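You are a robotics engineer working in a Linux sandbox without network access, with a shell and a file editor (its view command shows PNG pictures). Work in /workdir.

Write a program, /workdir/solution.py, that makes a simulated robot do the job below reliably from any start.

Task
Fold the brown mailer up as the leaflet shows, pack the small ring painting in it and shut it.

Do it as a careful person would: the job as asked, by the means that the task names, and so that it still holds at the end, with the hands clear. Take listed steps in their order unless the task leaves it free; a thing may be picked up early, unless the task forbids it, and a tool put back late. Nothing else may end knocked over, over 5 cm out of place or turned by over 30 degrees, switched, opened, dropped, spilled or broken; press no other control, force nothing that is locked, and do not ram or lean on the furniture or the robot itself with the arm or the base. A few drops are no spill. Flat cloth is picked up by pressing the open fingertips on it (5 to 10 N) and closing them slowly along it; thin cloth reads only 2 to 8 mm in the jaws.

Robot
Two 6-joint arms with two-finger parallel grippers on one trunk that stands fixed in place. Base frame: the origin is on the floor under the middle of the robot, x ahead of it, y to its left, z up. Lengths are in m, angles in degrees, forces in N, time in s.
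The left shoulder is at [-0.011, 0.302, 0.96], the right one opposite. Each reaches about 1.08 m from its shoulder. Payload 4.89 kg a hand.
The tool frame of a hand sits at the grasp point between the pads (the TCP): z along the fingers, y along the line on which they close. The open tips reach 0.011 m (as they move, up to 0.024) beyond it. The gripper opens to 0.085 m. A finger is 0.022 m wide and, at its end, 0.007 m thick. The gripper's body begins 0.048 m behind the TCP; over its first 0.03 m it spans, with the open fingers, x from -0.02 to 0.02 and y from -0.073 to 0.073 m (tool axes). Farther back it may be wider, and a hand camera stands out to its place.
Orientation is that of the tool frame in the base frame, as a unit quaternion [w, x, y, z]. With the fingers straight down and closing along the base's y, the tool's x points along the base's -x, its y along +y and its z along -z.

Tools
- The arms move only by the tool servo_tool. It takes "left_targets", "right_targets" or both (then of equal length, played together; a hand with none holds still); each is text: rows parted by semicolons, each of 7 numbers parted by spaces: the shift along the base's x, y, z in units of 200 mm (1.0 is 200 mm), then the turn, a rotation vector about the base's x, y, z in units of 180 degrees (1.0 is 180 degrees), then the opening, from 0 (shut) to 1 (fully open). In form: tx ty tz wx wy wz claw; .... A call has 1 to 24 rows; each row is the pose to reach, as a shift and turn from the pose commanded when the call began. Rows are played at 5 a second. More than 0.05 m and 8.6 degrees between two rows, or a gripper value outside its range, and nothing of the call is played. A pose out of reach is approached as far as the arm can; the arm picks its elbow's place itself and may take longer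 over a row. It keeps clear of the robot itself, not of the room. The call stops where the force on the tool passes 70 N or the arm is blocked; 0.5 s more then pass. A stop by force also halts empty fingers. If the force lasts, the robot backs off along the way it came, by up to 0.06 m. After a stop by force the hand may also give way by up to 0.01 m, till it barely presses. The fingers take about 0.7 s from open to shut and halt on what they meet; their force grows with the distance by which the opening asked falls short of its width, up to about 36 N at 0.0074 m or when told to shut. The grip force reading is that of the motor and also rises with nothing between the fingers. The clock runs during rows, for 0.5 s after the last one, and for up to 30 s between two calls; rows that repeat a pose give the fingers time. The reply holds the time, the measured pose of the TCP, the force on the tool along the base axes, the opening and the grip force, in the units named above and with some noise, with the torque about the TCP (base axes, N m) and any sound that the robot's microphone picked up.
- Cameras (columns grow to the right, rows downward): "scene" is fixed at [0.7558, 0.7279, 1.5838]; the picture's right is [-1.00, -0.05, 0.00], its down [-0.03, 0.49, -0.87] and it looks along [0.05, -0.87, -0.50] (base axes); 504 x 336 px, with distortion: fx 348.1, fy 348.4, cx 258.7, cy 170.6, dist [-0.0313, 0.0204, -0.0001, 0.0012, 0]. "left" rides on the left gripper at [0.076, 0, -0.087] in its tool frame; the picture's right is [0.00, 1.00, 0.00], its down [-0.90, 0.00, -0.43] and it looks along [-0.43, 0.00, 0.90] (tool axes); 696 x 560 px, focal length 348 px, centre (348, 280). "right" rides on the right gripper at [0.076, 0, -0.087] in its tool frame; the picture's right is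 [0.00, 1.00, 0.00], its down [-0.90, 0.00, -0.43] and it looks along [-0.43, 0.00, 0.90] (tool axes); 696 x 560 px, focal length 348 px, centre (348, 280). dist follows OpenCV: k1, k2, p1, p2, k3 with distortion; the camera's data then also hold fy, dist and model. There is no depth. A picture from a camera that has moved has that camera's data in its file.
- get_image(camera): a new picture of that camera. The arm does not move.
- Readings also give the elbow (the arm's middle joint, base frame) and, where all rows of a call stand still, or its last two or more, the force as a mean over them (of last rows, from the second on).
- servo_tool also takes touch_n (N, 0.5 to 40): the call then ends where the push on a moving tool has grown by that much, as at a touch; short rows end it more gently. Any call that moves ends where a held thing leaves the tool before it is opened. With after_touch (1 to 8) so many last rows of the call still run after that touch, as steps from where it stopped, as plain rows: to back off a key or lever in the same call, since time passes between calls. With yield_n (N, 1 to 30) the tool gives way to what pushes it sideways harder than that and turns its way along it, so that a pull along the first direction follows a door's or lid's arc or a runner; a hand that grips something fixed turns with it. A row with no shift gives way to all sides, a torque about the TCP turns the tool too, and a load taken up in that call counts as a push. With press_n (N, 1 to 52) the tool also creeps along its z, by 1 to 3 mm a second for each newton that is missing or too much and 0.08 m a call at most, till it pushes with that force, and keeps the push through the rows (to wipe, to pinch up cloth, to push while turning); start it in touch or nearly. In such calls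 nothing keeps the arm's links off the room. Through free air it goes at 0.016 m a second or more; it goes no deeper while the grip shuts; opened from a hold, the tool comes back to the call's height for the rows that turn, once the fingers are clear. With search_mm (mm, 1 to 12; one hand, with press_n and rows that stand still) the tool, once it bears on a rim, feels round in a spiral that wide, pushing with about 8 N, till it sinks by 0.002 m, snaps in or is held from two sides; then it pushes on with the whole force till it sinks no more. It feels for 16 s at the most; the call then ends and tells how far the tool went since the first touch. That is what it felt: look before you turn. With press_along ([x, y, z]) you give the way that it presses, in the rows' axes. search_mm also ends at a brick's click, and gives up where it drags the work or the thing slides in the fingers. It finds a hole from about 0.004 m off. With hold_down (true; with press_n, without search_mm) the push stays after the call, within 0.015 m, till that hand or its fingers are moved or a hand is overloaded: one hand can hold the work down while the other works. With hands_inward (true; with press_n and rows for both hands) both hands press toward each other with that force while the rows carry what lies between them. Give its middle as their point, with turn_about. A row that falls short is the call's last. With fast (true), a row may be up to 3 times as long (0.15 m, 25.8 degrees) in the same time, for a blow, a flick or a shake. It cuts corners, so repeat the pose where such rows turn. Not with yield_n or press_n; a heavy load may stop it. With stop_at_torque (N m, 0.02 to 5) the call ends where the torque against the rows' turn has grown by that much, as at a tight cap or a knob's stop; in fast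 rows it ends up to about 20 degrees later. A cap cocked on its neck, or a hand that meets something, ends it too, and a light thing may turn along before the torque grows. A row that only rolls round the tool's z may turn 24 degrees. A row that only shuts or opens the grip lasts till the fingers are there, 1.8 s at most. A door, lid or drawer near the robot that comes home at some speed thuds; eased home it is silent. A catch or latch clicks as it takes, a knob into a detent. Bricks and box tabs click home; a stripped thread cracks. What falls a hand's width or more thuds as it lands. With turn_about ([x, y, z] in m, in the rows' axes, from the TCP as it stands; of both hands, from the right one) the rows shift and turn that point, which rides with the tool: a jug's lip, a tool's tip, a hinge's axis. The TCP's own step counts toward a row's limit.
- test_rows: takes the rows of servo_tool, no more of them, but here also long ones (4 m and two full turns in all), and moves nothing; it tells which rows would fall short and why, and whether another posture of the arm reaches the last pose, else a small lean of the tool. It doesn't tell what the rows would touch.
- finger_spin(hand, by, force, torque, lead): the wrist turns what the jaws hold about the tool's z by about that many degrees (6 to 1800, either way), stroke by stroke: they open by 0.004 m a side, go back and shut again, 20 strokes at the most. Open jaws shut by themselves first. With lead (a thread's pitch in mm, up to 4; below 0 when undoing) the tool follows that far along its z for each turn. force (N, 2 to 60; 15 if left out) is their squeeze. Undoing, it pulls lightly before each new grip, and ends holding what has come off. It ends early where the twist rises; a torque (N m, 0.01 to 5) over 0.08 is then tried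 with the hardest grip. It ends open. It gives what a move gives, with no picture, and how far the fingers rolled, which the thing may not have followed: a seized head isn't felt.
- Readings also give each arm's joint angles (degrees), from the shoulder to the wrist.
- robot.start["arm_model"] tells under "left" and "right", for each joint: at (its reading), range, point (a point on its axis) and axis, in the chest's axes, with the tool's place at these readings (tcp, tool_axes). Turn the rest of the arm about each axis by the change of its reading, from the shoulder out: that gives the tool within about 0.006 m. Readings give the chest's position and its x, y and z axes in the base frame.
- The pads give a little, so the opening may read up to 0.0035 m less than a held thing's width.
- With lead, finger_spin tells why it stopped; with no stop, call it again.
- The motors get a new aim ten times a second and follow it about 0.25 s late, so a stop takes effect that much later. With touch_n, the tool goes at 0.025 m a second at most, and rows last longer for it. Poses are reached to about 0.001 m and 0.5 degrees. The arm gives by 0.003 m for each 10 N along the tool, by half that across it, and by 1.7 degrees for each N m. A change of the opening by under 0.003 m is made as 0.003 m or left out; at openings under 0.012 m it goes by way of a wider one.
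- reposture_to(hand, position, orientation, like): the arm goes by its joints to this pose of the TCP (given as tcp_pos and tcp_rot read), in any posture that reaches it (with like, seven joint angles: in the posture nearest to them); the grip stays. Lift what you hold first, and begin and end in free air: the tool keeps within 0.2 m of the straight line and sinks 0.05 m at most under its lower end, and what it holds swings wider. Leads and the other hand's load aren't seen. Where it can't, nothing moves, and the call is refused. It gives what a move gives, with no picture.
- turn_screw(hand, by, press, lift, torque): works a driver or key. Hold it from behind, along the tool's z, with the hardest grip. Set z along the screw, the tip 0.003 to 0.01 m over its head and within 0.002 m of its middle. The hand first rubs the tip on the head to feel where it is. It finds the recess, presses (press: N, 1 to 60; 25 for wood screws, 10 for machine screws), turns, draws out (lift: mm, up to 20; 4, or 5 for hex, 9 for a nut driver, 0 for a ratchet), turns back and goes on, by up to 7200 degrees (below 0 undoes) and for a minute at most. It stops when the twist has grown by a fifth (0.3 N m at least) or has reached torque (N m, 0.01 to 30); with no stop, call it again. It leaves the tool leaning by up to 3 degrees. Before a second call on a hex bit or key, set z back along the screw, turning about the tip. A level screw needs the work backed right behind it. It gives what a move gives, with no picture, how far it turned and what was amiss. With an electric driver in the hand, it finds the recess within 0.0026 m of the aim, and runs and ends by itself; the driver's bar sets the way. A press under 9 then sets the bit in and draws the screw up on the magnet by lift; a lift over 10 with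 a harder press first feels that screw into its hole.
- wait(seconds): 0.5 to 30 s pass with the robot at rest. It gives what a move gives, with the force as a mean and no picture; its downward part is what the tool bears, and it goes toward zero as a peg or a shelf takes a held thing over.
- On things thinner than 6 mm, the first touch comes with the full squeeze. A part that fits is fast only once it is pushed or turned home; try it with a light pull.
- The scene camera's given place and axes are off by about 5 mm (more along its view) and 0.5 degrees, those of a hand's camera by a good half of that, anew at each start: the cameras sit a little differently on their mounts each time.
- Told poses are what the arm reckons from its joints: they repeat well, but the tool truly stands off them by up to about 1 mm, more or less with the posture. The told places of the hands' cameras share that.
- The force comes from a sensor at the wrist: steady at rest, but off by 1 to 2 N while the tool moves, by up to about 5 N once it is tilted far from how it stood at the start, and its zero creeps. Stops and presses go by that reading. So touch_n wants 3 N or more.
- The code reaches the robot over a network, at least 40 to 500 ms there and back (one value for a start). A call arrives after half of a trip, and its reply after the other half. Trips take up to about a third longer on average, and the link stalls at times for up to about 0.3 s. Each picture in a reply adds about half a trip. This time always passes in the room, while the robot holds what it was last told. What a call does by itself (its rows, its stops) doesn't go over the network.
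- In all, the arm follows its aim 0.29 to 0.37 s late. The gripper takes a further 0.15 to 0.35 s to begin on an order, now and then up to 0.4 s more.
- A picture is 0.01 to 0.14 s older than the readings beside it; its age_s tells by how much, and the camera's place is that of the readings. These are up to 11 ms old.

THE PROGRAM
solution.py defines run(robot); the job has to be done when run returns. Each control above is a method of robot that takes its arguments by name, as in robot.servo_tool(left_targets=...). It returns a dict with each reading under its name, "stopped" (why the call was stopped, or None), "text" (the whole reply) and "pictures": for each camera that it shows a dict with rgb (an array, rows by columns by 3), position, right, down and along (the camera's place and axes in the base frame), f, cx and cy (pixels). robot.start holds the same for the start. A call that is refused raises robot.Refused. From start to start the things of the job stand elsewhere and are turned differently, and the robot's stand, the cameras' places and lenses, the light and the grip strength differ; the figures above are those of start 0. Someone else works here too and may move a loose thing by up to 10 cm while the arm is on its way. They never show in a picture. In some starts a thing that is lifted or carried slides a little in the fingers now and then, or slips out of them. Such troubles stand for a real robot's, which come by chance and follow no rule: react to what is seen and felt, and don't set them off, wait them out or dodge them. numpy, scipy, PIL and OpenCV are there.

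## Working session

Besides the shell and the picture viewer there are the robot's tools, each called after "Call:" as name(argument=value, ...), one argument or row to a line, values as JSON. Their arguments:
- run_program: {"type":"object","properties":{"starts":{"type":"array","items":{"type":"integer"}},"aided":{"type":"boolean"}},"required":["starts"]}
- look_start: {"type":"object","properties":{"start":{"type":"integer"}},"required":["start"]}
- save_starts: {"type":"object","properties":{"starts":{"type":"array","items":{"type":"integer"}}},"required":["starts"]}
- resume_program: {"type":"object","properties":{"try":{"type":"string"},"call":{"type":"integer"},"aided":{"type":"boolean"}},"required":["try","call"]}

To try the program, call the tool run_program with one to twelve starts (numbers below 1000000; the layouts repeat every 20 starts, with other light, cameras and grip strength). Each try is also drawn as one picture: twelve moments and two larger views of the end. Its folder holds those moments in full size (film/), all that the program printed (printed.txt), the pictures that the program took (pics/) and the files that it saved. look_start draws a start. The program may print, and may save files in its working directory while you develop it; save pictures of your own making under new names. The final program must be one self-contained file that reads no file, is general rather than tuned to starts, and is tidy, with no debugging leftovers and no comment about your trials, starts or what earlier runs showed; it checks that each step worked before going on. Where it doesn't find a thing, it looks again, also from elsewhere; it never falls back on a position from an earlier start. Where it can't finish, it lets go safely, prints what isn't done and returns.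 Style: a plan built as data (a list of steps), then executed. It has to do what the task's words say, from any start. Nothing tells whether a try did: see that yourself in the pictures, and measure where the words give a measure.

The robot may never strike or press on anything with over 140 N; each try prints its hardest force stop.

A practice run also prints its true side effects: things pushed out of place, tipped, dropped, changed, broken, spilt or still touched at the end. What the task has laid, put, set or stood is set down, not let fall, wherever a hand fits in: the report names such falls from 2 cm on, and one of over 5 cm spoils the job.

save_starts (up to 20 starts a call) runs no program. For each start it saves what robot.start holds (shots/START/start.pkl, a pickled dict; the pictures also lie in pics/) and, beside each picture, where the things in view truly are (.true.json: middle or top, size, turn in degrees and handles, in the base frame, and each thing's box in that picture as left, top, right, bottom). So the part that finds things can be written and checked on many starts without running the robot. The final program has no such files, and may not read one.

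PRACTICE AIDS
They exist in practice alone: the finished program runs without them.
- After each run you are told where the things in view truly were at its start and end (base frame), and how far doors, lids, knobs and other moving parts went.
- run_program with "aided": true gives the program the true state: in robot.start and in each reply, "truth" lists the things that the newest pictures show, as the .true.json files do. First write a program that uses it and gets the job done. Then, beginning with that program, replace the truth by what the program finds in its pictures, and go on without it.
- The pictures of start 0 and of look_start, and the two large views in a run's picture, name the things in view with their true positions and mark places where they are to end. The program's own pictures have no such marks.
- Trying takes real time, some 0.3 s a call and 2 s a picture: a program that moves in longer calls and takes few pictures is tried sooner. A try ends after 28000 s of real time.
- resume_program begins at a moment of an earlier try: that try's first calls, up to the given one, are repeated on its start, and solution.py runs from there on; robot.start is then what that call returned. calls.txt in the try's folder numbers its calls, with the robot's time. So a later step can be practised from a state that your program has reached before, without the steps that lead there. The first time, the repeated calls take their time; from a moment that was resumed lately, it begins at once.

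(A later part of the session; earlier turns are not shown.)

Call:
run_program(
  starts=[100,102,104,108,111,213,216,129],
  aided=true,
)

```text
start 100: the program ran to its end; ended at 603 s after 251 calls; force stops 0; side effects: art mini was dropped, not set down; small ring painting was let fall 11 cm into its place; picture: runs/120_start100/film.png
truly, at the start (base frame, m): brown mailer middle [0.853, -0.271, 0.913], turned 111.0 degrees; small ring painting middle [1.008, -0.072, 0.967], turned 85.0 degrees; brown mailer inside top [0.85, -0.272, 0.914], turned 111.0 degrees; brown mailer tuck flap middle [0.613, -0.362, 0.912], turned to 0.0 degrees (shut 90.0, open 0.0); brown mailer right lid wing middle [0.652, -0.239, 0.913], turned to 0.0 degrees (shut 90.0, open 0.0); brown mailer lid middle [0.69, -0.333, 0.913], turned to 0.0 degrees (shut 90.0, open 0.0); brown mailer left lid wing middle [0.725, -0.428, 0.913], turned to 0.0 degrees (shut 90.0, open 0.0); brown mailer right back ear middle [0.73, -0.192, 0.913], turned to -0.0 degrees (shut 90.0, open 0.0); brown mailer back wall middle [0.771, -0.302, 0.913], turned to -0.1 degrees (shut 90.0, open 0.0)
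truly, at the end (base frame, m): brown mailer middle [0.712, -0.241, 0.912], turned -135.0 degrees; small ring painting middle [0.926, -0.022, 0.926], turned 54.0 degrees; brown mailer inside top [0.715, -0.244, 0.914], turned -135.0 degrees; brown mailer right lid wing middle [0.686, -0.358, 1.027], turned to 0.0 degrees (shut 90.0, open 0.0); brown mailer tuck flap middle [0.759, -0.288, 1.108], turned to 0.0 degrees (shut 90.0, open 0.0); brown mailer right wall top middle [0.648, -0.305, 0.965], turned to 94.0 degrees (shut 90.0, open 0.0); brown mailer right front ear middle [0.624, -0.281, 0.938], turned to 89.5 degrees (shut 90.0, open 0.0); brown mailer right outer wall middle [0.646, -0.308, 0.939], turned to 89.5 degrees (shut 90.0, open 0.0); brown mailer right inner wall middle [0.651, -0.303, 0.939], turned to 85.2 degrees (shut 90.0, open 0.0); brown mailer lid middle [0.757, -0.286, 1.025], turned to -1.1 degrees (shut 90.0, open 0.0); brown mailer right back ear middle [0.673, -0.33, 0.938], turned to 89.5 degrees (shut 90.0, open 0.0); brown mailer front wall middle [0.668, -0.198, 0.939], turned to 90.1 degrees (shut 90.0, open 0.0)
truly, parts that move: brown mailer tuck flap turns from 90 (shut) to 0 (open) degrees: 0 at the start, 0 to 0 on the way, 0 at the end; brown mailer right lid wing turns from 90 (shut) to 0 (open) degrees: 0 at the start, 0 to 0 on the way, 0 at the end; brown mailer lid turns from 90 (shut) to 0 (open) degrees: 0 at the start, -1.4 to 0.1 on the way, -1.1 at the end; brown mailer left lid wing turns from 90 (shut) to 0 (open) degrees: 0 at the start, 0 to 0.5 on the way, -0 at the end; brown mailer right back ear turns from 90 (shut) to 0 (open) degrees: -0 at the start, -7.1 to 140.3 on the way, 89.5 at the end; brown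 mailer back wall turns from 90 (shut) to 0 (open) degrees: -0.1 at the start, -0.1 to 141.2 on the way, 89.3 at the end; brown mailer left back ear turns from 90 (shut) to 0 (open) degrees: -0 at the start, -10.9 to 140.4 on the way, 89.5 at the end; brown mailer left outer wall turns from 90 (shut) to 0 (open) degrees: -0 at the start, -2.1 to 90.5 on the way, 89.5 at the end
DROP after row 0 of 13
stand the painting in the box: dropped
stand the painting in the box: the right arm finds no way to where it is needed
stand the painting in the box: the right arm finds no way to where it is needed
stand the painting in the box: the right arm finds no way to where it is needed
Not done: stand the painting in the box; lay the painting flat; fold one wing of the lid in; fold the other wing in; fold the flap; shut the lid

start 102: the program ran to its end; ended at 714 s after 291 calls; force stops 0; side effects: none; picture: runs/120_start102/film.png
truly, at the start (base frame, m): brown mailer middle [0.745, -0.301, 0.913], turned -132.0 degrees; small ring painting middle [0.99, -0.064, 0.967], turned -8.0 degrees; brown mailer inside top [0.748, -0.304, 0.914], turned -132.0 degrees; brown mailer right front ear middle [0.602, -0.329, 0.913], turned to -0.0 degrees (shut 90.0, open 0.0); brown mailer right inner wall middle [0.625, -0.434, 0.913], turned to 0.0 degrees (shut 90.0, open 0.0); brown mailer right wall top middle [0.645, -0.412, 0.913], turned to -0.0 degrees (shut 90.0, open 0.0); brown mailer right outer wall middle [0.665, -0.39, 0.913], turned to -0.0 degrees (shut 90.0, open 0.0); brown mailer right back ear middle [0.731, -0.446, 0.913], turned to -0.0 degrees (shut 90.0, open 0.0); brown mailer front wall middle [0.68, -0.242, 0.913], turned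 to -0.0 degrees (shut 90.0, open 0.0); brown mailer back wall middle [0.811, -0.36, 0.913], turned to -0.1 degrees (shut 90.0, open 0.0); brown mailer right lid wing middle [0.808, -0.494, 0.913], turned to 0.0 degrees (shut 90.0, open 0.0)
truly, at the end (base frame, m): brown mailer middle [0.728, -0.373, 0.912], turned -134.0 degrees; small ring painting middle [0.737, -0.382, 0.922], turned -134.0 degrees; brown mailer inside top [0.731, -0.375, 0.914], turned -134.0 degrees; brown mailer tuck flap middle [0.77, -0.413, 1.108], turned to 0.4 degrees (shut 90.0, open 0.0); brown mailer lid middle [0.771, -0.415, 1.025], turned to 2.5 degrees (shut 90.0, open 0.0); brown mailer left lid wing middle [0.842, -0.343, 1.027], turned to -1.4 degrees (shut 90.0, open 0.0); brown mailer right lid wing middle [0.701, -0.488, 1.027], turned to 0.7 degrees (shut 90.0, open 0.0); brown mailer left wall top middle [0.79, -0.308, 0.965], turned to 92.9 degrees (shut 90.0, open 0.0); brown mailer right wall top middle [0.665, -0.437, 0.965], turned to 93.1 degrees (shut 90.0, open 0.0); brown mailer front wall middle [0.683, -0.33, 0.939], turned to 89.8 degrees (shut 90.0, open 0.0); brown mailer left front ear middle [0.766, -0.284, 0.938], turned to 89.5 degrees (shut 90.0, open 0.0); brown mailer left inner wall middle [0.788, -0.311, 0.939], turned to 86.4 degrees (shut 90.0, open 0.0); brown mailer right front ear middle [0.64, -0.413, 0.938], turned to 89.5 degrees (shut 90.0, open 0.0); brown mailer right inner wall middle [0.668, -0.435, 0.939], turned to 86.1 degrees (shut 90.0, open 0.0); brown mailer left outer wall middle [0.793, -0.306, 0.939], turned to 89.5 degrees (shut 90.0, open 0.0); brown mailer right outer wall middle [0.663, -0.44, 0.939], turned to 89.5 degrees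 (shut 90.0, open 0.0)
truly, parts that move: brown mailer right front ear turns from 90 (shut) to 0 (open) degrees: -0 at the start, -8.8 to 141.9 on the way, 89.5 at the end; brown mailer right inner wall turns from 90 (shut) to 0 (open) degrees: 0 at the start, -0.6 to 109.3 on the way, 86.1 at the end; brown mailer right wall top turns from 90 (shut) to 0 (open) degrees: -0 at the start, -0.9 to 99.6 on the way, 93.1 at the end; brown mailer right outer wall turns from 90 (shut) to 0 (open) degrees: -0 at the start, -3.2 to 90.5 on the way, 89.5 at the end; brown mailer right back ear turns from 90 (shut) to 0 (open) degrees: -0 at the start, -10.6 to 141.7 on the way, 89.5 at the end; brown mailer front wall turns from 90 (shut) to 0 (open) degrees: -0 at the start, -0.1 to 141.8 on the way, 89.8 at the end; brown mailer back wall turns from 90 (shut) to 0 (open) degrees: -0.1 at the start, -0.3 to 142.5 on the way, 89 at the end; brown mailer right lid wing turns from 90 (shut) to 0 (open) degrees: 0 at the start, 0 to 0.8 on the way, 0.7 at the end
DROP after row 11 of 22
stand the painting in the box: dropped
The mailer is folded, packed and shut.

start 104: the program ran to its end; ended at 564 s after 255 calls; force stops 0; side effects: art mini was dropped, not set down; small ring painting was let fall 9 cm into its place; picture: runs/120_start104/film.png
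truly, at the start (base frame, m): brown mailer middle [0.773, -0.383, 0.913], turned -46.0 degrees; small ring painting middle [0.978, -0.018, 0.967], turned 58.0 degrees; brown mailer inside top [0.776, -0.38, 0.914], turned -46.0 degrees; brown mailer left front ear middle [0.629, -0.358, 0.913], turned to -0.0 degrees (shut 90.0, open 0.0); grey wiping cloth middle [0.448, -0.728, 0.912], its own corners [[0.241, -0.744, 0.912], [0.455, -0.927, 0.912], [0.643, -0.715, 0.912], [0.43, -0.532, 0.912]], 100% lying open; brown mailer front wall middle [0.71, -0.444, 0.913], turned to -0.0 degrees (shut 90.0, open 0.0); brown mailer left inner wall middle [0.649, -0.254, 0.913], turned to 0.0 degrees (shut 90.0, open 0.0); brown mailer left wall top middle [0.669, -0.275, 0.913], turned to -0.0 degrees (shut 90.0, open 0.0); brown mailer left outer wall middle [0.69, -0.296, 0.913], turned to -0.0 degrees (shut 90.0, open 0.0); brown mailer right front ear middle [0.791, -0.528, 0.913], turned to -0.0 degrees (shut 90.0, open 0.0)
truly, at the end (base frame, m): brown mailer middle [0.744, -0.353, 0.912], turned -165.0 degrees; small ring painting middle [0.764, -0.354, 0.922], turned 12.0 degrees; brown mailer inside top [0.745, -0.357, 0.914], turned -165.0 degrees; brown mailer tuck flap middle [0.761, -0.416, 1.108], turned to 0.0 degrees (shut 90.0, open 0.0); brown mailer lid middle [0.76, -0.414, 1.025], turned to -0.8 degrees (shut 90.0, open 0.0); brown mailer right lid wing middle [0.662, -0.44, 1.027], turned to 0.4 degrees (shut 90.0, open 0.0); brown mailer left lid wing middle [0.858, -0.388, 1.027], turned to -0.6 degrees (shut 90.0, open 0.0); brown mailer right wall top middle [0.657, -0.376, 0.965], turned to 94.2 degrees (shut 90.0, open 0.0); brown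 mailer left wall top middle [0.831, -0.33, 0.965], turned to 92.8 degrees (shut 90.0, open 0.0); brown mailer front wall middle [0.728, -0.293, 0.939], turned to 90.0 degrees (shut 90.0, open 0.0); brown mailer right inner wall middle [0.661, -0.375, 0.939], turned to 85.0 degrees (shut 90.0, open 0.0); brown mailer right outer wall middle [0.654, -0.377, 0.939], turned to 89.5 degrees (shut 90.0, open 0.0); brown mailer back wall middle [0.76, -0.412, 0.939], turned to 89.4 degrees (shut 90.0, open 0.0); brown mailer left inner wall middle [0.828, -0.331, 0.939], turned to 86.5 degrees (shut 90.0, open 0.0); brown mailer left front ear middle [0.822, -0.296, 0.938], turned to 89.5 degrees (shut 90.0, open 0.0); brown mailer left outer wall middle [0.834, -0.329, 0.939], turned to 89.5 degrees (shut 90.0, open 0.0)
truly, parts that move: brown mailer left front ear turns from 90 (shut) to 0 (open) degrees: -0 at the start, -11.7 to 142.2 on the way, 89.5 at the end; brown mailer front wall turns from 90 (shut) to 0 (open) degrees: -0 at the start, -0.2 to 141.8 on the way, 90 at the end; brown mailer left inner wall turns from 90 (shut) to 0 (open) degrees: 0 at the start, -0.1 to 110 on the way, 86.5 at the end; brown mailer left wall top turns from 90 (shut) to 0 (open) degrees: -0 at the start, -0 to 99.6 on the way, 92.8 at the end; brown mailer left outer wall turns from 90 (shut) to 0 (open) degrees: -0 at the start, -2.1 to 90.5 on the way, 89.5 at the end; brown mailer right front ear turns from 90 (shut) to 0 (open) degrees: -0 at the start, -8.8 to 141.6 on the way, 89.5 at the end; brown mailer back wall turns from 90 (shut) to 0 (open) degrees: -0.1 at the start, -0.1 to 141.9 on the way, 89.4 at the end; brown mailer right outer wall turns from 90 (shut) to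 0 (open) degrees: -0 at the start, -4.1 to 90.5 on the way, 89.5 at the end
DROP after row 5 of 9
stand the painting in the box: dropped
stand the painting in the box: the right hand was stopped (stopped in row 3 (right hand): the held thing left the tool; the commanded pose is now the measured one)
The mailer is folded, packed and shut.

start 108: the program ran to its end; ended at 723 s after 313 calls; force stops 0; side effects: none; picture: runs/120_start108/film.png
truly, at the start (base frame, m): brown mailer middle [0.823, -0.197, 0.913], turned 117.0 degrees; small ring painting middle [1.005, -0.012, 0.967], turned -161.0 degrees; brown mailer inside top [0.819, -0.199, 0.914], turned 117.0 degrees; brown mailer tuck flap middle [0.593, -0.312, 0.912], turned to 0.0 degrees (shut 90.0, open 0.0); brown mailer lid middle [0.667, -0.275, 0.913], turned to 0.0 degrees (shut 90.0, open 0.0); brown mailer right lid wing middle [0.62, -0.186, 0.913], turned to 0.0 degrees (shut 90.0, open 0.0); brown mailer left lid wing middle [0.711, -0.367, 0.913], turned to 0.0 degrees (shut 90.0, open 0.0); brown mailer back wall middle [0.744, -0.237, 0.913], turned to -0.1 degrees (shut 90.0, open 0.0); brown mailer right back ear middle [0.693, -0.131, 0.913], turned to -0.0 degrees (shut 90.0, open 0.0)
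truly, at the end (base frame, m): brown mailer middle [0.818, -0.278, 0.912], turned -165.0 degrees; small ring painting middle [0.823, -0.292, 0.922], turned 16.0 degrees; brown mailer inside top [0.819, -0.282, 0.914], turned -165.0 degrees; brown mailer tuck flap middle [0.836, -0.343, 1.108], turned to 0.0 degrees (shut 90.0, open 0.0); brown mailer right lid wing middle [0.737, -0.367, 1.027], turned to 0.0 degrees (shut 90.0, open 0.0); brown mailer lid middle [0.835, -0.34, 1.025], turned to -1.5 degrees (shut 90.0, open 0.0); brown mailer right wall top middle [0.731, -0.302, 0.966], turned to 90.2 degrees (shut 90.0, open 0.0); brown mailer left lid wing middle [0.933, -0.314, 1.027], turned to -0.2 degrees (shut 90.0, open 0.0); brown mailer front wall middle [0.802, -0.219, 0.939], turned to 90.2 degrees (shut 90.0, open 0.0); brown mailer right inner wall middle [0.735, -0.301, 0.939], turned to 89.0 degrees (shut 90.0, open 0.0); brown mailer right outer wall middle [0.728, -0.303, 0.939], turned to 89.5 degrees (shut 90.0, open 0.0); brown mailer left wall top middle [0.905, -0.255, 0.965], turned to 93.3 degrees (shut 90.0, open 0.0); brown mailer back wall middle [0.834, -0.338, 0.939], turned to 89.4 degrees (shut 90.0, open 0.0); brown mailer left inner wall middle [0.902, -0.256, 0.939], turned to 85.9 degrees (shut 90.0, open 0.0); brown mailer left outer wall middle [0.909, -0.254, 0.939], turned to 89.5 degrees (shut 90.0, open 0.0)
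truly, parts that move: brown mailer tuck flap turns from 90 (shut) to 0 (open) degrees: 0 at the start, 0 to 0 on the way, 0 at the end; brown mailer lid turns from 90 (shut) to 0 (open) degrees: 0 at the start, -3.2 to 0.1 on the way, -1.5 at the end; brown mailer right lid wing turns from 90 (shut) to 0 (open) degrees: 0 at the start, 0 to 0 on the way, 0 at the end; brown mailer left lid wing turns from 90 (shut) to 0 (open) degrees: 0 at the start, -0.3 to 0.6 on the way, -0.2 at the end; brown mailer back wall turns from 90 (shut) to 0 (open) degrees: -0.1 at the start, -0.1 to 141.3 on the way, 89.4 at the end; brown mailer right back ear turns from 90 (shut) to 0 (open) degrees: -0 at the start, -7.3 to 141.6 on the way, 89.5 at the end; brown mailer left back ear turns from 90 (shut) to 0 (open) degrees: -0 at the start, -11.3 to 139.8 on the way, 89.5 at the end; brown mailer left outer wall turns from 90 (shut) to 0 (open) degrees: -0 at the start, -2.2 to 90.5 on the way, 89.5 at the end
DROP after row 0 of 7
stand the painting in the box: dropped
stand the painting in the box: the left hand's fingers did not find what they were to hold
The mailer is folded, packed and shut.

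start 111: the program ran to its end; ended at 589 s after 256 calls; force stops 0; side effects: none; picture: runs/120_start111/film.png
truly, at the start (base frame, m): brown mailer middle [0.726, -0.322, 0.913], turned 157.0 degrees; small ring painting middle [1.012, -0.063, 0.967], turned -55.0 degrees; brown mailer inside top [0.724, -0.325, 0.914], turned 157.0 degrees; brown mailer right lid wing middle [0.563, -0.444, 0.913], turned to 0.0 degrees (shut 90.0, open 0.0); brown mailer right back ear middle [0.584, -0.356, 0.913], turned to -0.0 degrees (shut 90.0, open 0.0); brown mailer right inner wall middle [0.561, -0.251, 0.913], turned to 0.0 degrees (shut 90.0, open 0.0); brown mailer right wall top middle [0.588, -0.263, 0.913], turned to -0.0 degrees (shut 90.0, open 0.0); brown mailer right outer wall middle [0.615, -0.275, 0.913], turned to -0.0 degrees (shut 90.0, open 0.0); brown mailer lid middle [0.657, -0.482, 0.913], turned to 0.0 degrees (shut 90.0, open 0.0); brown mailer tuck flap middle [0.625, -0.558, 0.912], turned to 0.0 degrees (shut 90.0, open 0.0); brown mailer back wall middle [0.691, -0.403, 0.913], turned to -0.1 degrees (shut 90.0, open 0.0); brown mailer right front ear middle [0.652, -0.196, 0.913], turned to -0.0 degrees (shut 90.0, open 0.0); brown mailer left lid wing middle [0.75, -0.523, 0.913], turned to 0.0 degrees (shut 90.0, open 0.0); grey wiping cloth middle [0.448, -0.728, 0.912], its own corners [[0.241, -0.744, 0.912], [0.455, -0.927, 0.912], [0.643, -0.715, 0.912], [0.43, -0.532, 0.912]], 100% lying open
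truly, at the end (base frame, m): brown mailer middle [0.849, -0.249, 0.912], turned -165.0 degrees; small ring painting middle [0.853, -0.261, 0.922], turned -164.0 degrees; brown mailer inside top [0.85, -0.253, 0.914], turned -165.0 degrees; brown mailer tuck flap middle [0.867, -0.314, 1.108], turned to 0.0 degrees (shut 90.0, open 0.0); brown mailer right lid wing middle [0.769, -0.338, 1.027], turned to 0.0 degrees (shut 90.0, open 0.0); brown mailer lid middle [0.866, -0.311, 1.025], turned to -1.4 degrees (shut 90.0, open 0.0); brown mailer right wall top middle [0.762, -0.273, 0.965], turned to 92.5 degrees (shut 90.0, open 0.0); brown mailer left lid wing middle [0.964, -0.284, 1.027], turned to -0.0 degrees (shut 90.0, open 0.0); brown mailer front wall middle [0.833, -0.19, 0.939], turned to 90.1 degrees (shut 90.0, open 0.0); brown mailer right front ear middle [0.753, -0.24, 0.938], turned to 89.5 degrees (shut 90.0, open 0.0); brown mailer right inner wall middle [0.766, -0.272, 0.939], turned to 86.7 degrees (shut 90.0, open 0.0); brown mailer right outer wall middle [0.759, -0.274, 0.939], turned to 89.5 degrees (shut 90.0, open 0.0); brown mailer left wall top middle [0.936, -0.225, 0.965], turned to 93.6 degrees (shut 90.0, open 0.0); brown mailer right back ear middle [0.772, -0.306, 0.938], turned to 89.5 degrees (shut 90.0, open 0.0); brown mailer back wall middle [0.866, -0.309, 0.939], turned to 89.4 degrees (shut 90.0, open 0.0); brown mailer left inner wall middle [0.933, -0.226, 0.939], turned to 85.7 degrees (shut 90.0, open 0.0)
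truly, parts that move: brown mailer right lid wing turns from 90 (shut) to 0 (open) degrees: 0 at the start, 0 to 0 on the way, 0 at the end; brown mailer right back ear turns from 90 (shut) to 0 (open) degrees: -0 at the start, -6.5 to 142.5 on the way, 89.5 at the end; brown mailer right inner wall turns from 90 (shut) to 0 (open) degrees: 0 at the start, -0.9 to 109.1 on the way, 86.7 at the end; brown mailer right wall top turns from 90 (shut) to 0 (open) degrees: -0 at the start, -1.2 to 99.4 on the way, 92.5 at the end; brown mailer right outer wall turns from 90 (shut) to 0 (open) degrees: -0 at the start, -3.9 to 90.4 on the way, 89.5 at the end; brown mailer lid turns from 90 (shut) to 0 (open) degrees: 0 at the start, -1.6 to 0.3 on the way, -1.4 at the end; brown mailer tuck flap turns from 90 (shut) to 0 (open) degrees: 0 at the start, 0 to 0 on the way, 0 at the end; brown mailer back wall turns from 90 (shut) to 0 (open) degrees: -0.1 at the start, -0.1 to 140.7 on the way, 89.4 at the end
DROP after row 26 of 50
stand the painting in the box: dropped
The mailer is folded, packed and shut.

start 213: the program ran to its end; ended at 539 s after 245 calls; force stops 0; side effects: art mini was dropped, not set down; small ring painting was let fall 5 cm into its place; picture: runs/120_start213/film.png
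truly, at the start (base frame, m): brown mailer middle [0.849, -0.273, 0.913], turned 97.0 degrees; small ring painting middle [1.049, -0.051, 0.967], turned 98.0 degrees; brown mailer inside top [0.845, -0.273, 0.914], turned 97.0 degrees; brown mailer tuck flap middle [0.594, -0.306, 0.912], turned to 0.0 degrees (shut 90.0, open 0.0); brown mailer lid middle [0.676, -0.296, 0.913], turned to 0.0 degrees (shut 90.0, open 0.0); brown mailer right lid wing middle [0.661, -0.195, 0.913], turned to 0.0 degrees (shut 90.0, open 0.0); brown mailer left lid wing middle [0.687, -0.396, 0.913], turned to 0.0 degrees (shut 90.0, open 0.0); brown mailer back wall middle [0.761, -0.284, 0.913], turned to -0.1 degrees (shut 90.0, open 0.0); brown mailer right back ear middle [0.748, -0.168, 0.913], turned to -0.0 degrees (shut 90.0, open 0.0); brown mailer left back ear middle [0.778, -0.4, 0.913], turned to -0.0 degrees (shut 90.0, open 0.0)
truly, at the end (base frame, m): brown mailer middle [0.847, -0.246, 0.912], turned -165.0 degrees; small ring painting middle [0.964, -0.168, 0.952], turned -164.0 degrees; brown mailer inside top [0.848, -0.25, 0.914], turned -165.0 degrees; brown mailer right lid wing middle [0.766, -0.335, 1.027], turned to 0.0 degrees (shut 90.0, open 0.0); brown mailer tuck flap middle [0.864, -0.31, 1.108], turned to 0.0 degrees (shut 90.0, open 0.0); brown mailer right wall top middle [0.76, -0.27, 0.965], turned to 92.6 degrees (shut 90.0, open 0.0); brown mailer right outer wall middle [0.757, -0.271, 0.939], turned to 89.5 degrees (shut 90.0, open 0.0); brown mailer right front ear middle [0.751, -0.237, 0.938], turned to 89.5 degrees (shut 90.0, open 0.0)
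truly, parts that move: brown mailer tuck flap turns from 90 (shut) to 0 (open) degrees: 0 at the start, 0 to 0 on the way, 0 at the end; brown mailer lid turns from 90 (shut) to 0 (open) degrees: 0 at the start, -1.5 to 0.1 on the way, -0.9 at the end; brown mailer right lid wing turns from 90 (shut) to 0 (open) degrees: 0 at the start, 0 to 0 on the way, 0 at the end; brown mailer left lid wing turns from 90 (shut) to 0 (open) degrees: 0 at the start, 0 to 0.4 on the way, 0.1 at the end; brown mailer back wall turns from 90 (shut) to 0 (open) degrees: -0.1 at the start, -0.1 to 141.2 on the way, 89.4 at the end; brown mailer right back ear turns from 90 (shut) to 0 (open) degrees: -0 at the start, -7.3 to 140.7 on the way, 89.5 at the end; brown mailer left back ear turns from 90 (shut) to 0 (open) degrees: -0 at the start, -11 to 139.9 on the way, 89.5 at the end; brown mailer left outer wall turns from 90 (shut) to 0 (open) degrees: -0 at the start, -2.1 to 90.5 on the way, 89.5 at the end
DROP after row 23 of 44
stand the painting in the box: dropped
stand the painting in the box: the right arm finds no way to where it is needed
stand the painting in the box: the right arm finds no way to where it is needed
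stand the painting in the box: the right arm finds no way to where it is needed
Not done: stand the painting in the box; lay the painting flat; fold one wing of the lid in; fold the other wing in; fold the flap; shut the lid

start 216: the program ran to its end; ended at 652 s after 280 calls; force stops 0; side effects: none; picture: runs/120_start216/film.png
truly, at the start (base frame, m): brown mailer middle [0.725, -0.369, 0.912], turned -135.0 degrees; small ring painting middle [0.969, -0.001, 0.967], turned 99.0 degrees; brown mailer inside top [0.728, -0.372, 0.914], turned -135.0 degrees; brown mailer right inner wall middle [0.598, -0.496, 0.912], turned to 0.0 degrees (shut 90.0, open 0.0); brown mailer right wall top middle [0.619, -0.475, 0.912], turned to 0.0 degrees (shut 90.0, open 0.0); brown mailer right outer wall middle [0.64, -0.454, 0.912], turned to 0.0 degrees (shut 90.0, open 0.0); brown mailer right front ear middle [0.581, -0.39, 0.912], turned to -0.0 degrees (shut 90.0, open 0.0); brown mailer right back ear middle [0.703, -0.513, 0.912], turned to 0.0 degrees (shut 90.0, open 0.0); brown mailer front wall middle [0.663, -0.307, 0.912], turned to 0.0 degrees (shut 90.0, open 0.0); brown mailer right lid wing middle [0.778, -0.566, 0.912], turned to 0.0 degrees (shut 90.0, open 0.0); grey wiping cloth middle [0.412, -0.763, 0.912], its own corners [[0.206, -0.78, 0.912], [0.42, -0.963, 0.912], [0.608, -0.75, 0.912], [0.394, -0.567, 0.912]], 100% lying open; brown mailer back wall middle [0.787, -0.432, 0.912], turned to -0.0 degrees (shut 90.0, open 0.0); brown mailer lid middle [0.848, -0.493, 0.912], turned to -0.0 degrees (shut 90.0, open 0.0); side cupboard drawer middle [0.6, -0.513, 0.753], slid to 0.0 (shut 0.0, open 0.4); brown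 mailer left front ear middle [0.747, -0.225, 0.912], turned to -0.0 degrees (shut 90.0, open 0.0); brown mailer left outer wall middle [0.81, -0.285, 0.912], turned to 0.0 degrees (shut 90.0, open 0.0)
truly, at the end (base frame, m): brown mailer middle [0.718, -0.338, 0.912], turned -165.0 degrees; small ring painting middle [0.721, -0.351, 0.922], turned 15.0 degrees; brown mailer inside top [0.719, -0.342, 0.914], turned -165.0 degrees; brown mailer tuck flap middle [0.735, -0.403, 1.108], turned to -0.0 degrees (shut 90.0, open 0.0); brown mailer lid middle [0.734, -0.4, 1.025], turned to -1.5 degrees (shut 90.0, open 0.0); brown mailer right lid wing middle [0.637, -0.427, 1.027], turned to 0.1 degrees (shut 90.0, open 0.0); brown mailer left lid wing middle [0.832, -0.373, 1.027], turned to 0.2 degrees (shut 90.0, open 0.0); brown mailer right wall top middle [0.63, -0.362, 0.965], turned to 92.8 degrees (shut 90.0, open 0.0); brown mailer left wall top middle [0.805, -0.314, 0.965], turned to 92.5 degrees (shut 90.0, open 0.0); brown mailer front wall middle [0.701, -0.279, 0.939], turned to 90.0 degrees (shut 90.0, open 0.0); brown mailer right inner wall middle [0.634, -0.361, 0.939], turned to 86.4 degrees (shut 90.0, open 0.0); brown mailer right outer wall middle [0.627, -0.363, 0.939], turned to 89.5 degrees (shut 90.0, open 0.0); brown mailer back wall middle [0.734, -0.398, 0.939], turned to 89.4 degrees (shut 90.0, open 0.0); brown mailer left inner wall middle [0.801, -0.315, 0.939], turned to 86.8 degrees (shut 90.0, open 0.0); brown mailer left front ear middle [0.795, -0.281, 0.938], turned to 89.5 degrees (shut 90.0, open 0.0); brown mailer left outer wall middle [0.808, -0.313, 0.939], turned to 89.5 degrees (shut 90.0, open 0.0)
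truly, parts that move: brown mailer right inner wall turns from 90 (shut) to 0 (open) degrees: 0 at the start, -1 to 108.9 on the way, 86.4 at the end; brown mailer right wall top turns from 90 (shut) to 0 (open) degrees: 0 at the start, -1.4 to 99.5 on the way, 92.8 at the end; brown mailer right outer wall turns from 90 (shut) to 0 (open) degrees: 0 at the start, -4.2 to 90.4 on the way, 89.5 at the end; brown mailer right front ear turns from 90 (shut) to 0 (open) degrees: -0 at the start, -5.8 to 140.9 on the way, 89.5 at the end; brown mailer right back ear turns from 90 (shut) to 0 (open) degrees: 0 at the start, -6.9 to 141.6 on the way, 89.5 at the end; brown mailer front wall turns from 90 (shut) to 0 (open) degrees: 0 at the start, -0.4 to 140.3 on the way, 90 at the end; brown mailer right lid wing turns from 90 (shut) to 0 (open) degrees: 0 at the start, 0 to 0.1 on the way, 0.1 at the end; brown mailer back wall turns from 90 (shut) to 0 (open) degrees: -0 at the start, -0.6 to 140.9 on the way, 89.4 at the end
DROP after row 14 of 41
stand the painting in the box: dropped
The mailer is folded, packed and shut.

start 129: the program ran to its end; ended at 713 s after 288 calls; force stops 0; side effects: none; picture: runs/120_start129/film.png
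truly, at the start (base frame, m): brown mailer middle [0.745, -0.001, 0.913], turned -56.0 degrees; small ring painting middle [0.812, 0.344, 0.967], turned -177.0 degrees; brown mailer inside top [0.748, 0.001, 0.914], turned -56.0 degrees; brown mailer front wall middle [0.672, -0.05, 0.913], turned to -0.0 degrees (shut 90.0, open 0.0); brown mailer left front ear middle [0.608, 0.048, 0.913], turned to -0.0 degrees (shut 90.0, open 0.0); brown mailer right front ear middle [0.738, -0.147, 0.913], turned to -0.0 degrees (shut 90.0, open 0.0); brown mailer left outer wall middle [0.678, 0.098, 0.913], turned to -0.0 degrees (shut 90.0, open 0.0); brown mailer right outer wall middle [0.812, -0.101, 0.913], turned to -0.0 degrees (shut 90.0, open 0.0); brown mailer left wall top middle [0.662, 0.123, 0.913], turned to -0.0 degrees (shut 90.0, open 0.0); brown mailer right wall top middle [0.828, -0.126, 0.913], turned to -0.0 degrees (shut 90.0, open 0.0); brown mailer left inner wall middle [0.646, 0.148, 0.913], turned to 0.0 degrees (shut 90.0, open 0.0); brown mailer right inner wall middle [0.845, -0.15, 0.913], turned to 0.0 degrees (shut 90.0, open 0.0); brown mailer back wall middle [0.818, 0.048, 0.913], turned to -0.1 degrees (shut 90.0, open 0.0); brown mailer left back ear middle [0.752, 0.144, 0.913], turned to -0.0 degrees (shut 90.0, open 0.0); brown mailer right back ear middle [0.882, -0.051, 0.913], turned to -0.0 degrees (shut 90.0, open 0.0)
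truly, at the end (base frame, m): brown mailer middle [0.779, -0.062, 0.912], turned -90.0 degrees; small ring painting middle [0.792, -0.06, 0.922], turned -91.0 degrees; brown mailer inside top [0.783, -0.062, 0.914], turned -90.0 degrees; brown mailer tuck flap middle [0.845, -0.062, 1.108], turned to 0.1 degrees (shut 90.0, open 0.0); brown mailer lid middle [0.843, -0.062, 1.025], turned to -1.5 degrees (shut 90.0, open 0.0); brown mailer right lid wing middle [0.842, -0.164, 1.027], turned to -0.1 degrees (shut 90.0, open 0.0); brown mailer left lid wing middle [0.844, 0.039, 1.027], turned to -1.4 degrees (shut 90.0, open 0.0); brown mailer front wall middle [0.717, -0.061, 0.939], turned to 89.6 degrees (shut 90.0, open 0.0); brown mailer right wall top middle [0.778, -0.152, 0.965], turned to 92.8 degrees (shut 90.0, open 0.0); brown mailer left wall top middle [0.779, 0.029, 0.965], turned to 93.2 degrees (shut 90.0, open 0.0); brown mailer right front ear middle [0.743, -0.152, 0.938], turned to 89.5 degrees (shut 90.0, open 0.0); brown mailer left front ear middle [0.745, 0.029, 0.938], turned to 89.5 degrees (shut 90.0, open 0.0); brown mailer right inner wall middle [0.778, -0.148, 0.939], turned to 86.4 degrees (shut 90.0, open 0.0); brown mailer left inner wall middle [0.779, 0.025, 0.939], turned to 86.0 degrees (shut 90.0, open 0.0); brown mailer right outer wall middle [0.778, -0.155, 0.939], turned to 89.5 degrees (shut 90.0, open 0.0); brown mailer left outer wall middle [0.779, 0.032, 0.939], turned to 89.5 degrees (shut 90.0, open 0.0)
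truly, parts that move: brown mailer front wall turns from 90 (shut) to 0 (open) degrees: -0 at the start, -0.2 to 141.7 on the way, 89.6 at the end; brown mailer left front ear turns from 90 (shut) to 0 (open) degrees: -0 at the start, -11.5 to 140.9 on the way, 89.5 at the end; brown mailer right front ear turns from 90 (shut) to 0 (open) degrees: -0 at the start, -10.3 to 141.9 on the way, 89.5 at the end; brown mailer left outer wall turns from 90 (shut) to 0 (open) degrees: -0 at the start, -2.1 to 90.5 on the way, 89.5 at the end; brown mailer right outer wall turns from 90 (shut) to 0 (open) degrees: -0 at the start, -5.3 to 90.5 on the way, 89.5 at the end; brown mailer left wall top turns from 90 (shut) to 0 (open) degrees: -0 at the start, -0 to 99.4 on the way, 93.2 at the end; brown mailer right wall top turns from 90 (shut) to 0 (open) degrees: -0 at the start, -1.5 to 99.6 on the way, 92.8 at the end; brown mailer left inner wall turns from 90 (shut) to 0 (open) degrees: 0 at the start, 0 to 109.2 on the way, 86 at the end
DROP after row 8 of 44
stand the painting in the box: dropped
The mailer is folded, packed and shut.
```

```bash
cd /workdir && for k in 100 104 213 108; do echo == $k; sed -n '/^PRINT DROP/,$p' runs/120_start$k/log.txt | cut -c1-170 | head -48 | grep -v "view_of/travel"; done; cat pv.py
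```

```text
== 100
PRINT DROP after row 0 of 13
  212 t525 r stand_painting/_travel/send [-295.8   51.3  213.1] w22.8 [0.9 0.8 1.3]  
  213 t527 r _travel/grip/send [-295.8   51.1  213.3] w0.0 [0.4 1.  1.8]  
PRINT stand the painting in the box: dropped
  214 t529 r withdraw/grip/send [-295.9   51.   213.2] w20.0 [0.4 1.  1.8]  
  215 t530 r withdraw/send [-238.3   87.4  252.9] w20.0 [0.3 1.  1.6]  
  216 t534 r _travel/travel/send [ -0.2 -40.1 365.7] w85.1 [0.3 0.1 1. ]  
 pic 33 look 
  SEE 95% err [-0.2  0.1  0.6] y0.1 moved [0. 0.] y0 
  PACKED None
  218 t537 r _travel/travel/send [-226.3  -11.8  279.6] w85.1 [ 1.1 -0.  -0.3]  
 pic 34 look_for_painting 
  220 t540 r _travel/travel/send [-183.5   89.6  279.6] w85.1 [0.4 0.1 1.3]  
 pic 35 look_for_painting 
  PAINT 66% lean -9 heel 0 err [-0.1  0.4  0.9] y0.1 tilt 9
  222 t545 r _travel/travel/send [-233.6 -129.6  238.4] w85.1 [ 1.2 -0.1  0. ]  
 pic 36 look_for_painting 
  224 t548 r _travel/travel/send [-161.3   -3.7  238.3] w85.1 [0.4 0.6 0.5]  
 pic 37 look_for_painting 
  PAINT 50% lean 2 heel 0 err [ 1.5  1.4 -4.1] y0.2 tilt 9
  226 t552 l travel/go_home/send [-147.2 -605.5  277.3] w0.0 [ 0.1 -0.5  0.3]  
  227 t556 r travel/go_home/send [ 255.1 -119.7  278.6] w85.1 [0.4 0.3 0.9]  
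PRINT stand the painting in the box: the right arm finds no way to where it is needed
  228 t558 r withdraw/grip/send [ 255.6 -120.9  278.3] w85.1 [0.2 0.1 0.6]  
  229 t559 r withdraw/send [ 255.7 -120.1  358.8] w85.1 [-0.1 -0.1  0.1]  
  230 t562 r _travel/travel/send [ -0.2 -39.8 365.2] w85.1 [-0.6  0.6  0.3]  
 pic 38 look 
  SEE 96% err [-0.4 -0.2  0.6] y0.1 moved [-0. -0.] y0 
  PACKED None
  232 t565 r _travel/travel/send [-234.7 -130.2  233.6] w85.1 [ 1.6  0.6 -0.5]  
 pic 39 look_for_painting 
  234 t568 r _travel/travel/send [-161.3   -4.5  234.1] w85.1 [0.9 0.1 0.9]  
 pic 40 look_for_painting 
  PAINT 56% lean 3 heel 0 err [ 1.5  1.2 -4. ] y0.2 tilt 9
  236 t572 l travel/go_home/send [  29.9 -430.   277.6] w0.0 [-0.4 -0.6 -0.8]  
  237 t574 l travel/go_home/send [-147.  -605.4  277.1] w0.0 [ 0.3 -0.1  0.2]  
  238 t578 r travel/go_home/send [ 256.4 -120.5  278.8] w85.1 [-1.3  0.1 -0.2]  
PRINT stand the painting in the box: the right arm finds no way to where it is needed
  239 t580 r withdraw/grip/send [ 256.4 -120.5  278.8] w85.1 [-0.5  0.5 -0.2]  
  240 t582 r withdraw/send [ 256.1 -120.5  358.8] w85.1 [ 0.1 -0.5  0. ]  
  241 t584 r _travel/travel/send [ -0.9 -39.  364.6] w85.1 [-0.4  0.5  0.1]  
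 pic 41 look 
  SEE 95% err [-0.3  0.1  0.6] y0.0 moved [0. 0.] y-0 
  PACKED None
  243 t588 r _travel/travel/send [-235.4 -130.   233.6] w85.1 [ 1.1  0.4 -0.2]  
 pic 42 look_for_painting 
  245 t591 r _travel/travel/send [-162.7   -4.6  234.7] w85.1 [1.1 0.6 0.1]  
 pic 43 look_for_painting 
== 104
PRINT DROP after row 5 of 9
  229 t516 r stand_painting/_travel/send [  1.6 -58.3 146.6] w22.8 [ 1.1 -2.4  0.6]  
  230 t519 r _travel/grip/send [  1.7 -58.2 146.7] w0.0 [ 1.  -2.4  0.8]  
PRINT stand the painting in the box: dropped
  231 t520 r withdraw/grip/send [  1.6 -58.1 146.6] w20.0 [ 1.1 -2.4  0.4]  
  232 t522 r withdraw/send [ 52.7 -53.7 207.5] w20.0 [ 1.4 -2.  -0.3]  
  233 t526 r _travel/travel/send [ 28.5 -32.  364.8] w85.1 [ 0.1 -0.2  0. ]  
 pic 37 look 
  SEE 86% err [-1.5  1.   0.1] y-0.0 moved [-0.  0.] y-0 
  PACKED None
  235 t529 r _travel/travel/send [-174.6 -299.5  279.4] w85.1 [ 0.3 -1.2  0.5]  
 pic 38 look_for_painting 
  237 t531 r _travel/travel/send [-189.6 -189.7  279.7] w85.1 [ 0.5 -1.8  0.4]  
 pic 39 look_for_painting 
  PAINT 62% lean 7 heel 0 err [  4.2 -33.9 -30.1] y4.9 tilt 90
  239 t535 r _travel/travel/send [ -72.9 -107.2  277. ] w85.1 [-0.3 -0.1  0.1]  
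 pic 40 look_for_painting 
  241 t538 r _travel/travel/send [-57.7 -50.2 277.2] w85.1 [-0.2 -0.1  0.7]  
 pic 41 look_for_painting 
  PAINT 29% lean 90 heel 0 err [ 0.  -3.6 12.1] y0.1 tilt 90
  243 t544 r _travel/travel/send [-12.6 -73.2 165.9] w50.4 [ 1.2 -1.8  0.8]  
  244 t546 r _travel/travel/send [  0.4 -79.  139. ] w50.4 [ 1.4 -2.5  1.2]  
  245 t550 r approach/touch/send [-43.6 -90.   85.7] w50.4 [ 1.3 -2.2  1.1]  
  246 t552 r shut_on/grip/send [-45.6 -90.4  83.1] w16.8 [ 1.1 -2.2  1.1]  
  247 t553 r stand_painting/move/send [-45.9 -90.5 113.1] w16.8 [ 1.3 -2.3 -0.3]  
  248 t554 r stand_painting/move/send [-45.2 -90.2 143.1] w16.8 [ 0.9 -2.5 -0.1]  
  249 t556 r _travel/travel/send [ 38.6 -35.1 147.5] w0.0 [ 0.8 -2.   1.1] stopped in row 3 (right hand): 
PRINT stand the painting in the box: the right hand was stopped (stopped in row 3 (right hand): the held thing left the tool; the commanded pose is now the measured one)
  250 t557 r withdraw/grip/send [ 38.3 -35.1 147.3] w20.0 [ 0.6 -2.3  1. ]  
  251 t558 r withdraw/send [ 90.3 -35.6 208.2] w20.0 [ 0.8 -1.9  0.1]  
  252 t563 r _travel/travel/send [ 29.  -32.7 365.2] w85.1 [ 0.2 -0.1  0.1]  
 pic 42 look 
  SEE 98% err [-1.2  1.1  0.1] y-0.1 moved [-1.  1.] y-0 
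  PACKED lean 0 heel 0 err [ 0.3 -0.4  0.6] y2.9 tilt 180
STEP 9 lay the painting flat calls 253
  254 t564 r _travel/travel/send [ 28.6 -32.4 365.3] w85.1 [ 0.5 -0.6  0.2]  
 pic 43 look 
  SEE 98% err [-1.3  0.9  0.1] y-0.1 moved [-0. -0.] y0 
  PACKED lean 0 heel 0 err [ 0.5 -0.1  0.6] y2.9 tilt 180
STEP 10 fold one wing of the lid in calls 255
STEP 11 fold the other wing in calls 255
STEP 12 fold the flap calls 255
STEP 13 shut the lid calls 255
PRINT The mailer is folded, packed and shut.
== 213
PRINT DROP after row 23 of 44
  200 t465 l stand_painting/_travel/send [ -98.5 -102.   139.2] w16.8 [ 1.1  1.  -0.9]  
  201 t466 l stand_painting/_travel/send [-74.2 -90.4 140.1] w22.8 [0.9 1.4 0.4]  
  202 t468 l _travel/grip/send [-74.1 -90.4 140.1] w0.0 [1.  1.4 0.4]  
PRINT stand the painting in the box: dropped
  203 t470 l withdraw/grip/send [-74.2 -90.4 140.1] w20.1 [1.  1.4 0.4]  
  204 t472 l withdraw/send [ -16.3 -122.6  184.3] w20.1 [0.8 1.4 0.7]  
  205 t475 l withdraw/go_home/send [ 370.  -425.8  286.8] w20.1 [-0.5 -0.2  0.1]  
  206 t478 r _travel/travel/send [ 59.8 -86.8 346.7] w85.2 [0.4 0.8 1.3]  
 pic 31 look 
  SEE 71% err [ 0.7 -0.2  0.2] y0.3 moved [3. 1.] y0 
  PACKED None
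  208 t480 r _travel/travel/send [ -34.6 -135.5  354.2] w85.2 [0.4 0.4 1. ]  
 pic 32 look_for_painting 
  210 t482 r _travel/travel/send [-41.  -80.7 353.9] w85.2 [ 0.4 -0.3  0.5]  
 pic 33 look_for_painting 
  PAINT 41% lean 13 heel 0 err [ 14.3   8.3 -22.5] y8.5 tilt 148
  212 t485 r _travel/travel/send [-28.4 -60.9 267.5] w85.2 [0.3 0.  1.2]  
 pic 34 look_for_painting 
  214 t487 r _travel/travel/send [-27.9 -11.4 266.9] w85.2 [ 0.  -0.2  0.4]  
 pic 35 look_for_painting 
  PAINT 31% lean 21 heel 0 err [ 17.6  19.7 -17.1] y17.5 tilt 148
  216 t491 l travel/go_home/send [ 297.8 -670.3  286.3] w20.1 [0.2 0.8 0.2]  
  217 t493 r travel/go_home/send [366.1 -54.1 290.4] w85.2 [ 0.2 -0.1  1.1]  
PRINT stand the painting in the box: the right arm finds no way to where it is needed
  218 t494 r withdraw/grip/send [365.8 -54.1 290.1] w85.2 [-0.1  0.2  1. ]  
  219 t496 r withdraw/send [366.1 -54.1 369.6] w85.2 [-0.1  0.2  0.4]  
  220 t499 r _travel/travel/send [ 59.1 -87.4 346.8] w85.2 [0.  0.5 1.7]  
 pic 36 look 
  SEE 76% err [ 0.6 -0.1  0.2] y0.3 moved [-0.  0.] y-0 
  PACKED None
  222 t501 r _travel/travel/send [-24.9 -50.  272.3] w85.2 [-0.1  0.1  0.7]  
 pic 37 look_for_painting 
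  224 t503 r _travel/travel/send [-24.4  -0.8 272.7] w85.2 [0.2 0.1 0.4]  
 pic 38 look_for_painting 
  PAINT 36% lean 13 heel 0 err [ -9.8  17.2 -22.7] y89.2 tilt 148
  226 t507 l travel/go_home/send [ 364.5 -430.   287.3] w20.1 [0.  0.  0.1]  
  227 t509 l travel/go_home/send [ 298.5 -670.7  286.8] w20.1 [0.2 0.6 0.4]  
  228 t512 r travel/go_home/send [366.  -54.8 290.5] w85.2 [0.5 0.2 1. ]  
PRINT stand the painting in the box: the right arm finds no way to where it is needed
  229 t513 r withdraw/grip/send [365.8 -54.8 290.6] w85.2 [0.1 0.  0.9]  
  230 t514 r withdraw/send [365.3 -54.6 370.1] w85.2 [0.3 0.2 0.6]  
  231 t517 r _travel/travel/send [ 58.7 -87.5 346.8] w85.2 [0.6 0.4 1.8]  
 pic 39 look 
  SEE 73% err [ 0.4 -0.2  0.2] y0.3 moved [-0. -0.] y0 
  PACKED None
  233 t519 r _travel/travel/send [ -42.4 -130.3  242. ] w85.2 [-0.1  0.8  2.4]  
 pic 40 look_for_painting 
== 108
PRINT DROP after row 0 of 7
  211 t514 l stand_painting/_travel/send [-103.  -131.8  144.4] w22.8 [-0.5 -1.5 -1.5]  
  212 t516 l _travel/grip/send [-102.9 -131.7  144.4] w0.0 [-0.6 -1.6 -1.2]  
PRINT stand the painting in the box: dropped
  213 t518 l withdraw/grip/send [-103.  -131.7  144.3] w20.1 [-0.6 -1.7 -1.3]  
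  214 t519 l withdraw/send [ -34.4 -128.9  183.8] w20.1 [-0.4 -1.1 -1.7]  
  215 t524 l withdraw/go_home/send [  59.4 -935.7  314.6] w20.1 [ 0.5  0.4 -0.2]  
  216 t526 l withdraw/go_home/send [  62.7 -969.3  321.4] w20.1 [ 0.5  0.5 -0.1]  
  217 t528 r _travel/travel/send [ 60.  -86.8 346.8] w85.2 [0.  0.8 0.3]  
 pic 33 look 
  SEE 91% err [ 0.1  0.5 -0.3] y-0.3 moved [-0.  0.] y-0 
  PACKED None
  219 t532 r _travel/travel/send [-101.5 -207.5  279.4] w85.2 [0.5 0.4 1.4]  
 pic 34 look_for_painting 
  221 t533 r _travel/travel/send [-106.4 -169.4  279.5] w85.2 [ 0.6 -0.2  0.9]  
 pic 35 look_for_painting 
  PAINT 31% lean -12 heel 0 err [5.3 0.4 9. ] y-0.6 tilt 180
  223 t537 r _travel/travel/send [ -10.9 -295.4  266.2] w85.2 [0.  0.8 0.5]  
 pic 36 look_for_painting 
  225 t540 r _travel/travel/send [ -11.4 -199.2  266.4] w85.2 [ 0.1 -0.   0.6]  
 pic 37 look_for_painting 
  PAINT 21% lean -10 heel 0 err [8.2 2.5 8. ] y-0.3 tilt 180
  227 t545 r _travel/travel/send [ -13.3 -292.1  265.4] w85.2 [-0.1  0.7  0.6]  
 pic 38 look_for_painting 
  229 t548 r _travel/travel/send [ -14.3 -197.   265. ] w85.2 [-0.  -0.5  0.5]  
 pic 39 look_for_painting 
  PAINT 13% lean 90 heel 0 err [  9.2 -32.7  47.7] y11.9 tilt 180
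  231 t552 r _travel/travel/send [ -65.1 -240.8  223.3] w85.2 [0.4 1.  1.1]  
 pic 40 look_for_painting 
  233 t556 r _travel/travel/send [-65.6 -96.1 223.4] w85.2 [ 0.4 -0.5  1.3]  
 pic 41 look_for_painting 
  PAINT 27% lean 1 heel 0 err [ 8.5 -2.2  1.2] y-0.3 tilt 180
  235 t560 r _travel/travel/send [  -9.  -291.8  258.2] w85.2 [-0.5  1.   0.3]  
 pic 42 look_for_painting 
  237 t563 r _travel/travel/send [  -9.2 -196.3  257.7] w85.2 [0.3 0.  0.4]  
 pic 43 look_for_painting 
  PAINT 23% lean -12 heel 0 err [8.7 2.3 9.5] y-0.7 tilt 180
  239 t567 r _travel/travel/send [ -13.2 -291.8  266.4] w85.2 [-0.   1.   0.7]  
 pic 44 look_for_painting 
  241 t570 r _travel/travel/send [ -13.7 -196.5  266.3] w85.2 [ 0.2 -0.4  0.9]  
 pic 45 look_for_painting 
  PAINT 21% lean -14 heel 0 err [ 8.7  1.6 10.4] y-0.6 tilt 180
  243 t575 r _travel/travel/send [ 46.2 -79.1 262.7] w85.2 [-0.5 -0.1  0.4]  
 pic 46 look_for_painting 
  245 t579 r _travel/travel/send [ 61.1 -21.8 263.1] w85.2 [-0.6  0.2  0.3]  
 pic 47 look_for_painting 
  PAINT 68% lean 2 heel 0 err [ 8.3 -1.7  1.8] y-0.3 tilt 180
  247 t584 r _travel/travel/send [  -9.4 -292.   259.1] w85.2 [0.4 0.9 0.7]  
import sys,pickle,cv2,numpy as np
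run=sys.argv[1]; ims=[]
for n in sys.argv[2:]:
    e=pickle.load(open(f'/workdir/runs/{run}/p{int(n):03d}.pkl','rb')); rgb=e['pic']['rgb']
    im=np.clip(rgb[...,::-1]*min(2.2,200/np.percentile(rgb,95)),0,255).astype(np.uint8).copy(); cv2.putText(im,f"{n} {e['hand']} {e['tag']}",(5,25),0,0.8,(0,255,255),2); ims.append(im)
cols=min(3,len(ims)); sc=1 if len(ims)<3 else 0.62
ims=[cv2.resize(a,None,fx=sc,fy=sc,interpolation=cv2.INTER_AREA) for a in ims]
while len(ims)%cols: ims.append(ims[0]*0)
cv2.imwrite('/workdir/v/p.png',np.vstack([np.hstack(ims[i:i+cols]) for i in range(0,len(ims),cols)]))
```

```bash
cd /workdir && ./py pv.py 120_start100 36 37 && cp v/p.png /tmp/a.png && ./py pv.py 120_start213 31 35 && cp v/p.png /tmp/b.png && ./py pv.py 120_start108 36 37 && python3 -c "
import cv2,numpy as np
ims=[cv2.resize(cv2.imread(p),None,fx=0.62,fy=0.62,interpolation=cv2.INTER_AREA) for p in ('/tmp/a.png','/tmp/b.png','v/p.png')]
h,w=ims[0].shape[:2]; w//=2
cv2.imwrite('v/p.png',np.vstack([np.hstack([i[:,:w] for i in ims]),np.hstack([i[:,w:2*w] for i in ims])]))"; grep -n "def painting_evidence" -B22 -A12 src/40_sight.py; grep -n "def rest_painting" -A22 src/*.py
```

```text
88-        split = (brown + np.median(tints[tints <= split])) / 2
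89-    return brown
90-
91-
92-def card_evidence(view, edge):
93-    """1 where the picture shows card, -1 where it shows something else, 0 where it shows nothing.
94-
95-    The floor is brownish too, but darker than lit card and less brown than shaded card.
96-    """
97-    brown = soft(view.tint, view.hand.brown - 0.19, 0.07)
98-    lit = np.minimum(brown, soft(view.light, 0.36, 0.06))
99-    if edge is None:
100-        return view.seen * lit
101-    shaded = np.minimum(soft(view.tint, view.hand.brown + 0.11, 0.06), soft(view.light, 0.16, 0.03))
102-    return view.seen * np.where(view.over_counter(edge), brown, np.maximum(lit, shaded))
103-
104-
105-def blue_evidence(view):
106-    """The same for those faces of the painting that look upward: they are bluish, even where they gleam."""
107-    return view.seen * np.minimum(-soft(view.light, 0.7, 0.05), -soft(view.tint, view.hand.brown - 0.43, 0.05))
108-
109-
110:def painting_evidence(view, edge):
111-    """The same for the whole painting, the darkest thing on the counter. Its wooden holder may hide part of it."""
112-    dark = np.where(view.tint < view.hand.brown - 0.1, -soft(view.light, 0.37, 0.05), 0)
113-    return view.seen * np.where(view.over_counter(edge), dark, np.minimum(dark, np.maximum(blue_evidence(view), 0)))
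114-
115-
116-def counter_evidence(view):
117-    """The same for the counter's pale top."""
118-    return view.seen * np.minimum(-soft(view.tint, view.hand.brown - 0.19, 0.07), soft(view.light, 0.62, 0.06))
119-
120-
121-def find_edges(view, evidence, pixels, normals, reach):
122-    """How far along each outward normal the thing's edge lies; NaN where the picture shows none."""
src/40_sight.py:264:def rest_painting(state):
src/40_sight.py-265-    """The painting rests at the frame's origin, raised by `lean` toward +v and turned by `heel` in its own plane."""
src/40_sight.py-266-    turn = turning([1, 0, 0], state["lean"]) @ turning(UP, state["heel"])
src/40_sight.py-267-    return {"painting": (turn, UP * (np.abs(turn[2]) @ PAINTING_SIZE) / 2)}
src/40_sight.py-268-
src/40_sight.py-269-
src/40_sight.py-270-def painting_pose(state):
src/40_sight.py-271-    """The painting's middle, and its axes along its length, its height and its thickness."""
src/40_sight.py-272-    turn, middle = PAINTING.placed(state)["painting"]
src/40_sight.py-273-    return middle, turn / MM
src/40_sight.py-274-
src/40_sight.py-275-
src/40_sight.py-276-MAILER = Shape({name: panel[3] for name, panel in PANELS.items()}, (0.0, CARD), fold)
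src/40_sight.py-277-PAINTING = Shape({"painting": mirrored([(PAINTING_LENGTH / 2, side * PAINTING_HEIGHT / 2) for side in (-1, 1)])},
src/40_sight.py-278-                 (-PAINTING_THICKNESS / 2, PAINTING_THICKNESS / 2), rest_painting)
src/40_sight.py-279-
src/40_sight.py-280-
src/40_sight.py-281-def blobs(evidence, opening=5, most=4):
src/40_sight.py-282-    """The pixels of each connected patch of evidence, the largest first."""
src/40_sight.py-283-    patches = cv2.morphologyEx((evidence > 0).astype(np.uint8), cv2.MORPH_OPEN, np.ones((opening, opening)))
src/40_sight.py-284-    count, labels, stats, _ = cv2.connectedComponentsWithStats(patches)
src/40_sight.py-285-    return [np.argwhere(labels == label)[:, ::-1]
src/40_sight.py-286-            for label in sorted(range(1, count), key=lambda label: -stats[label, cv2.CC_STAT_AREA])[:most]]
```

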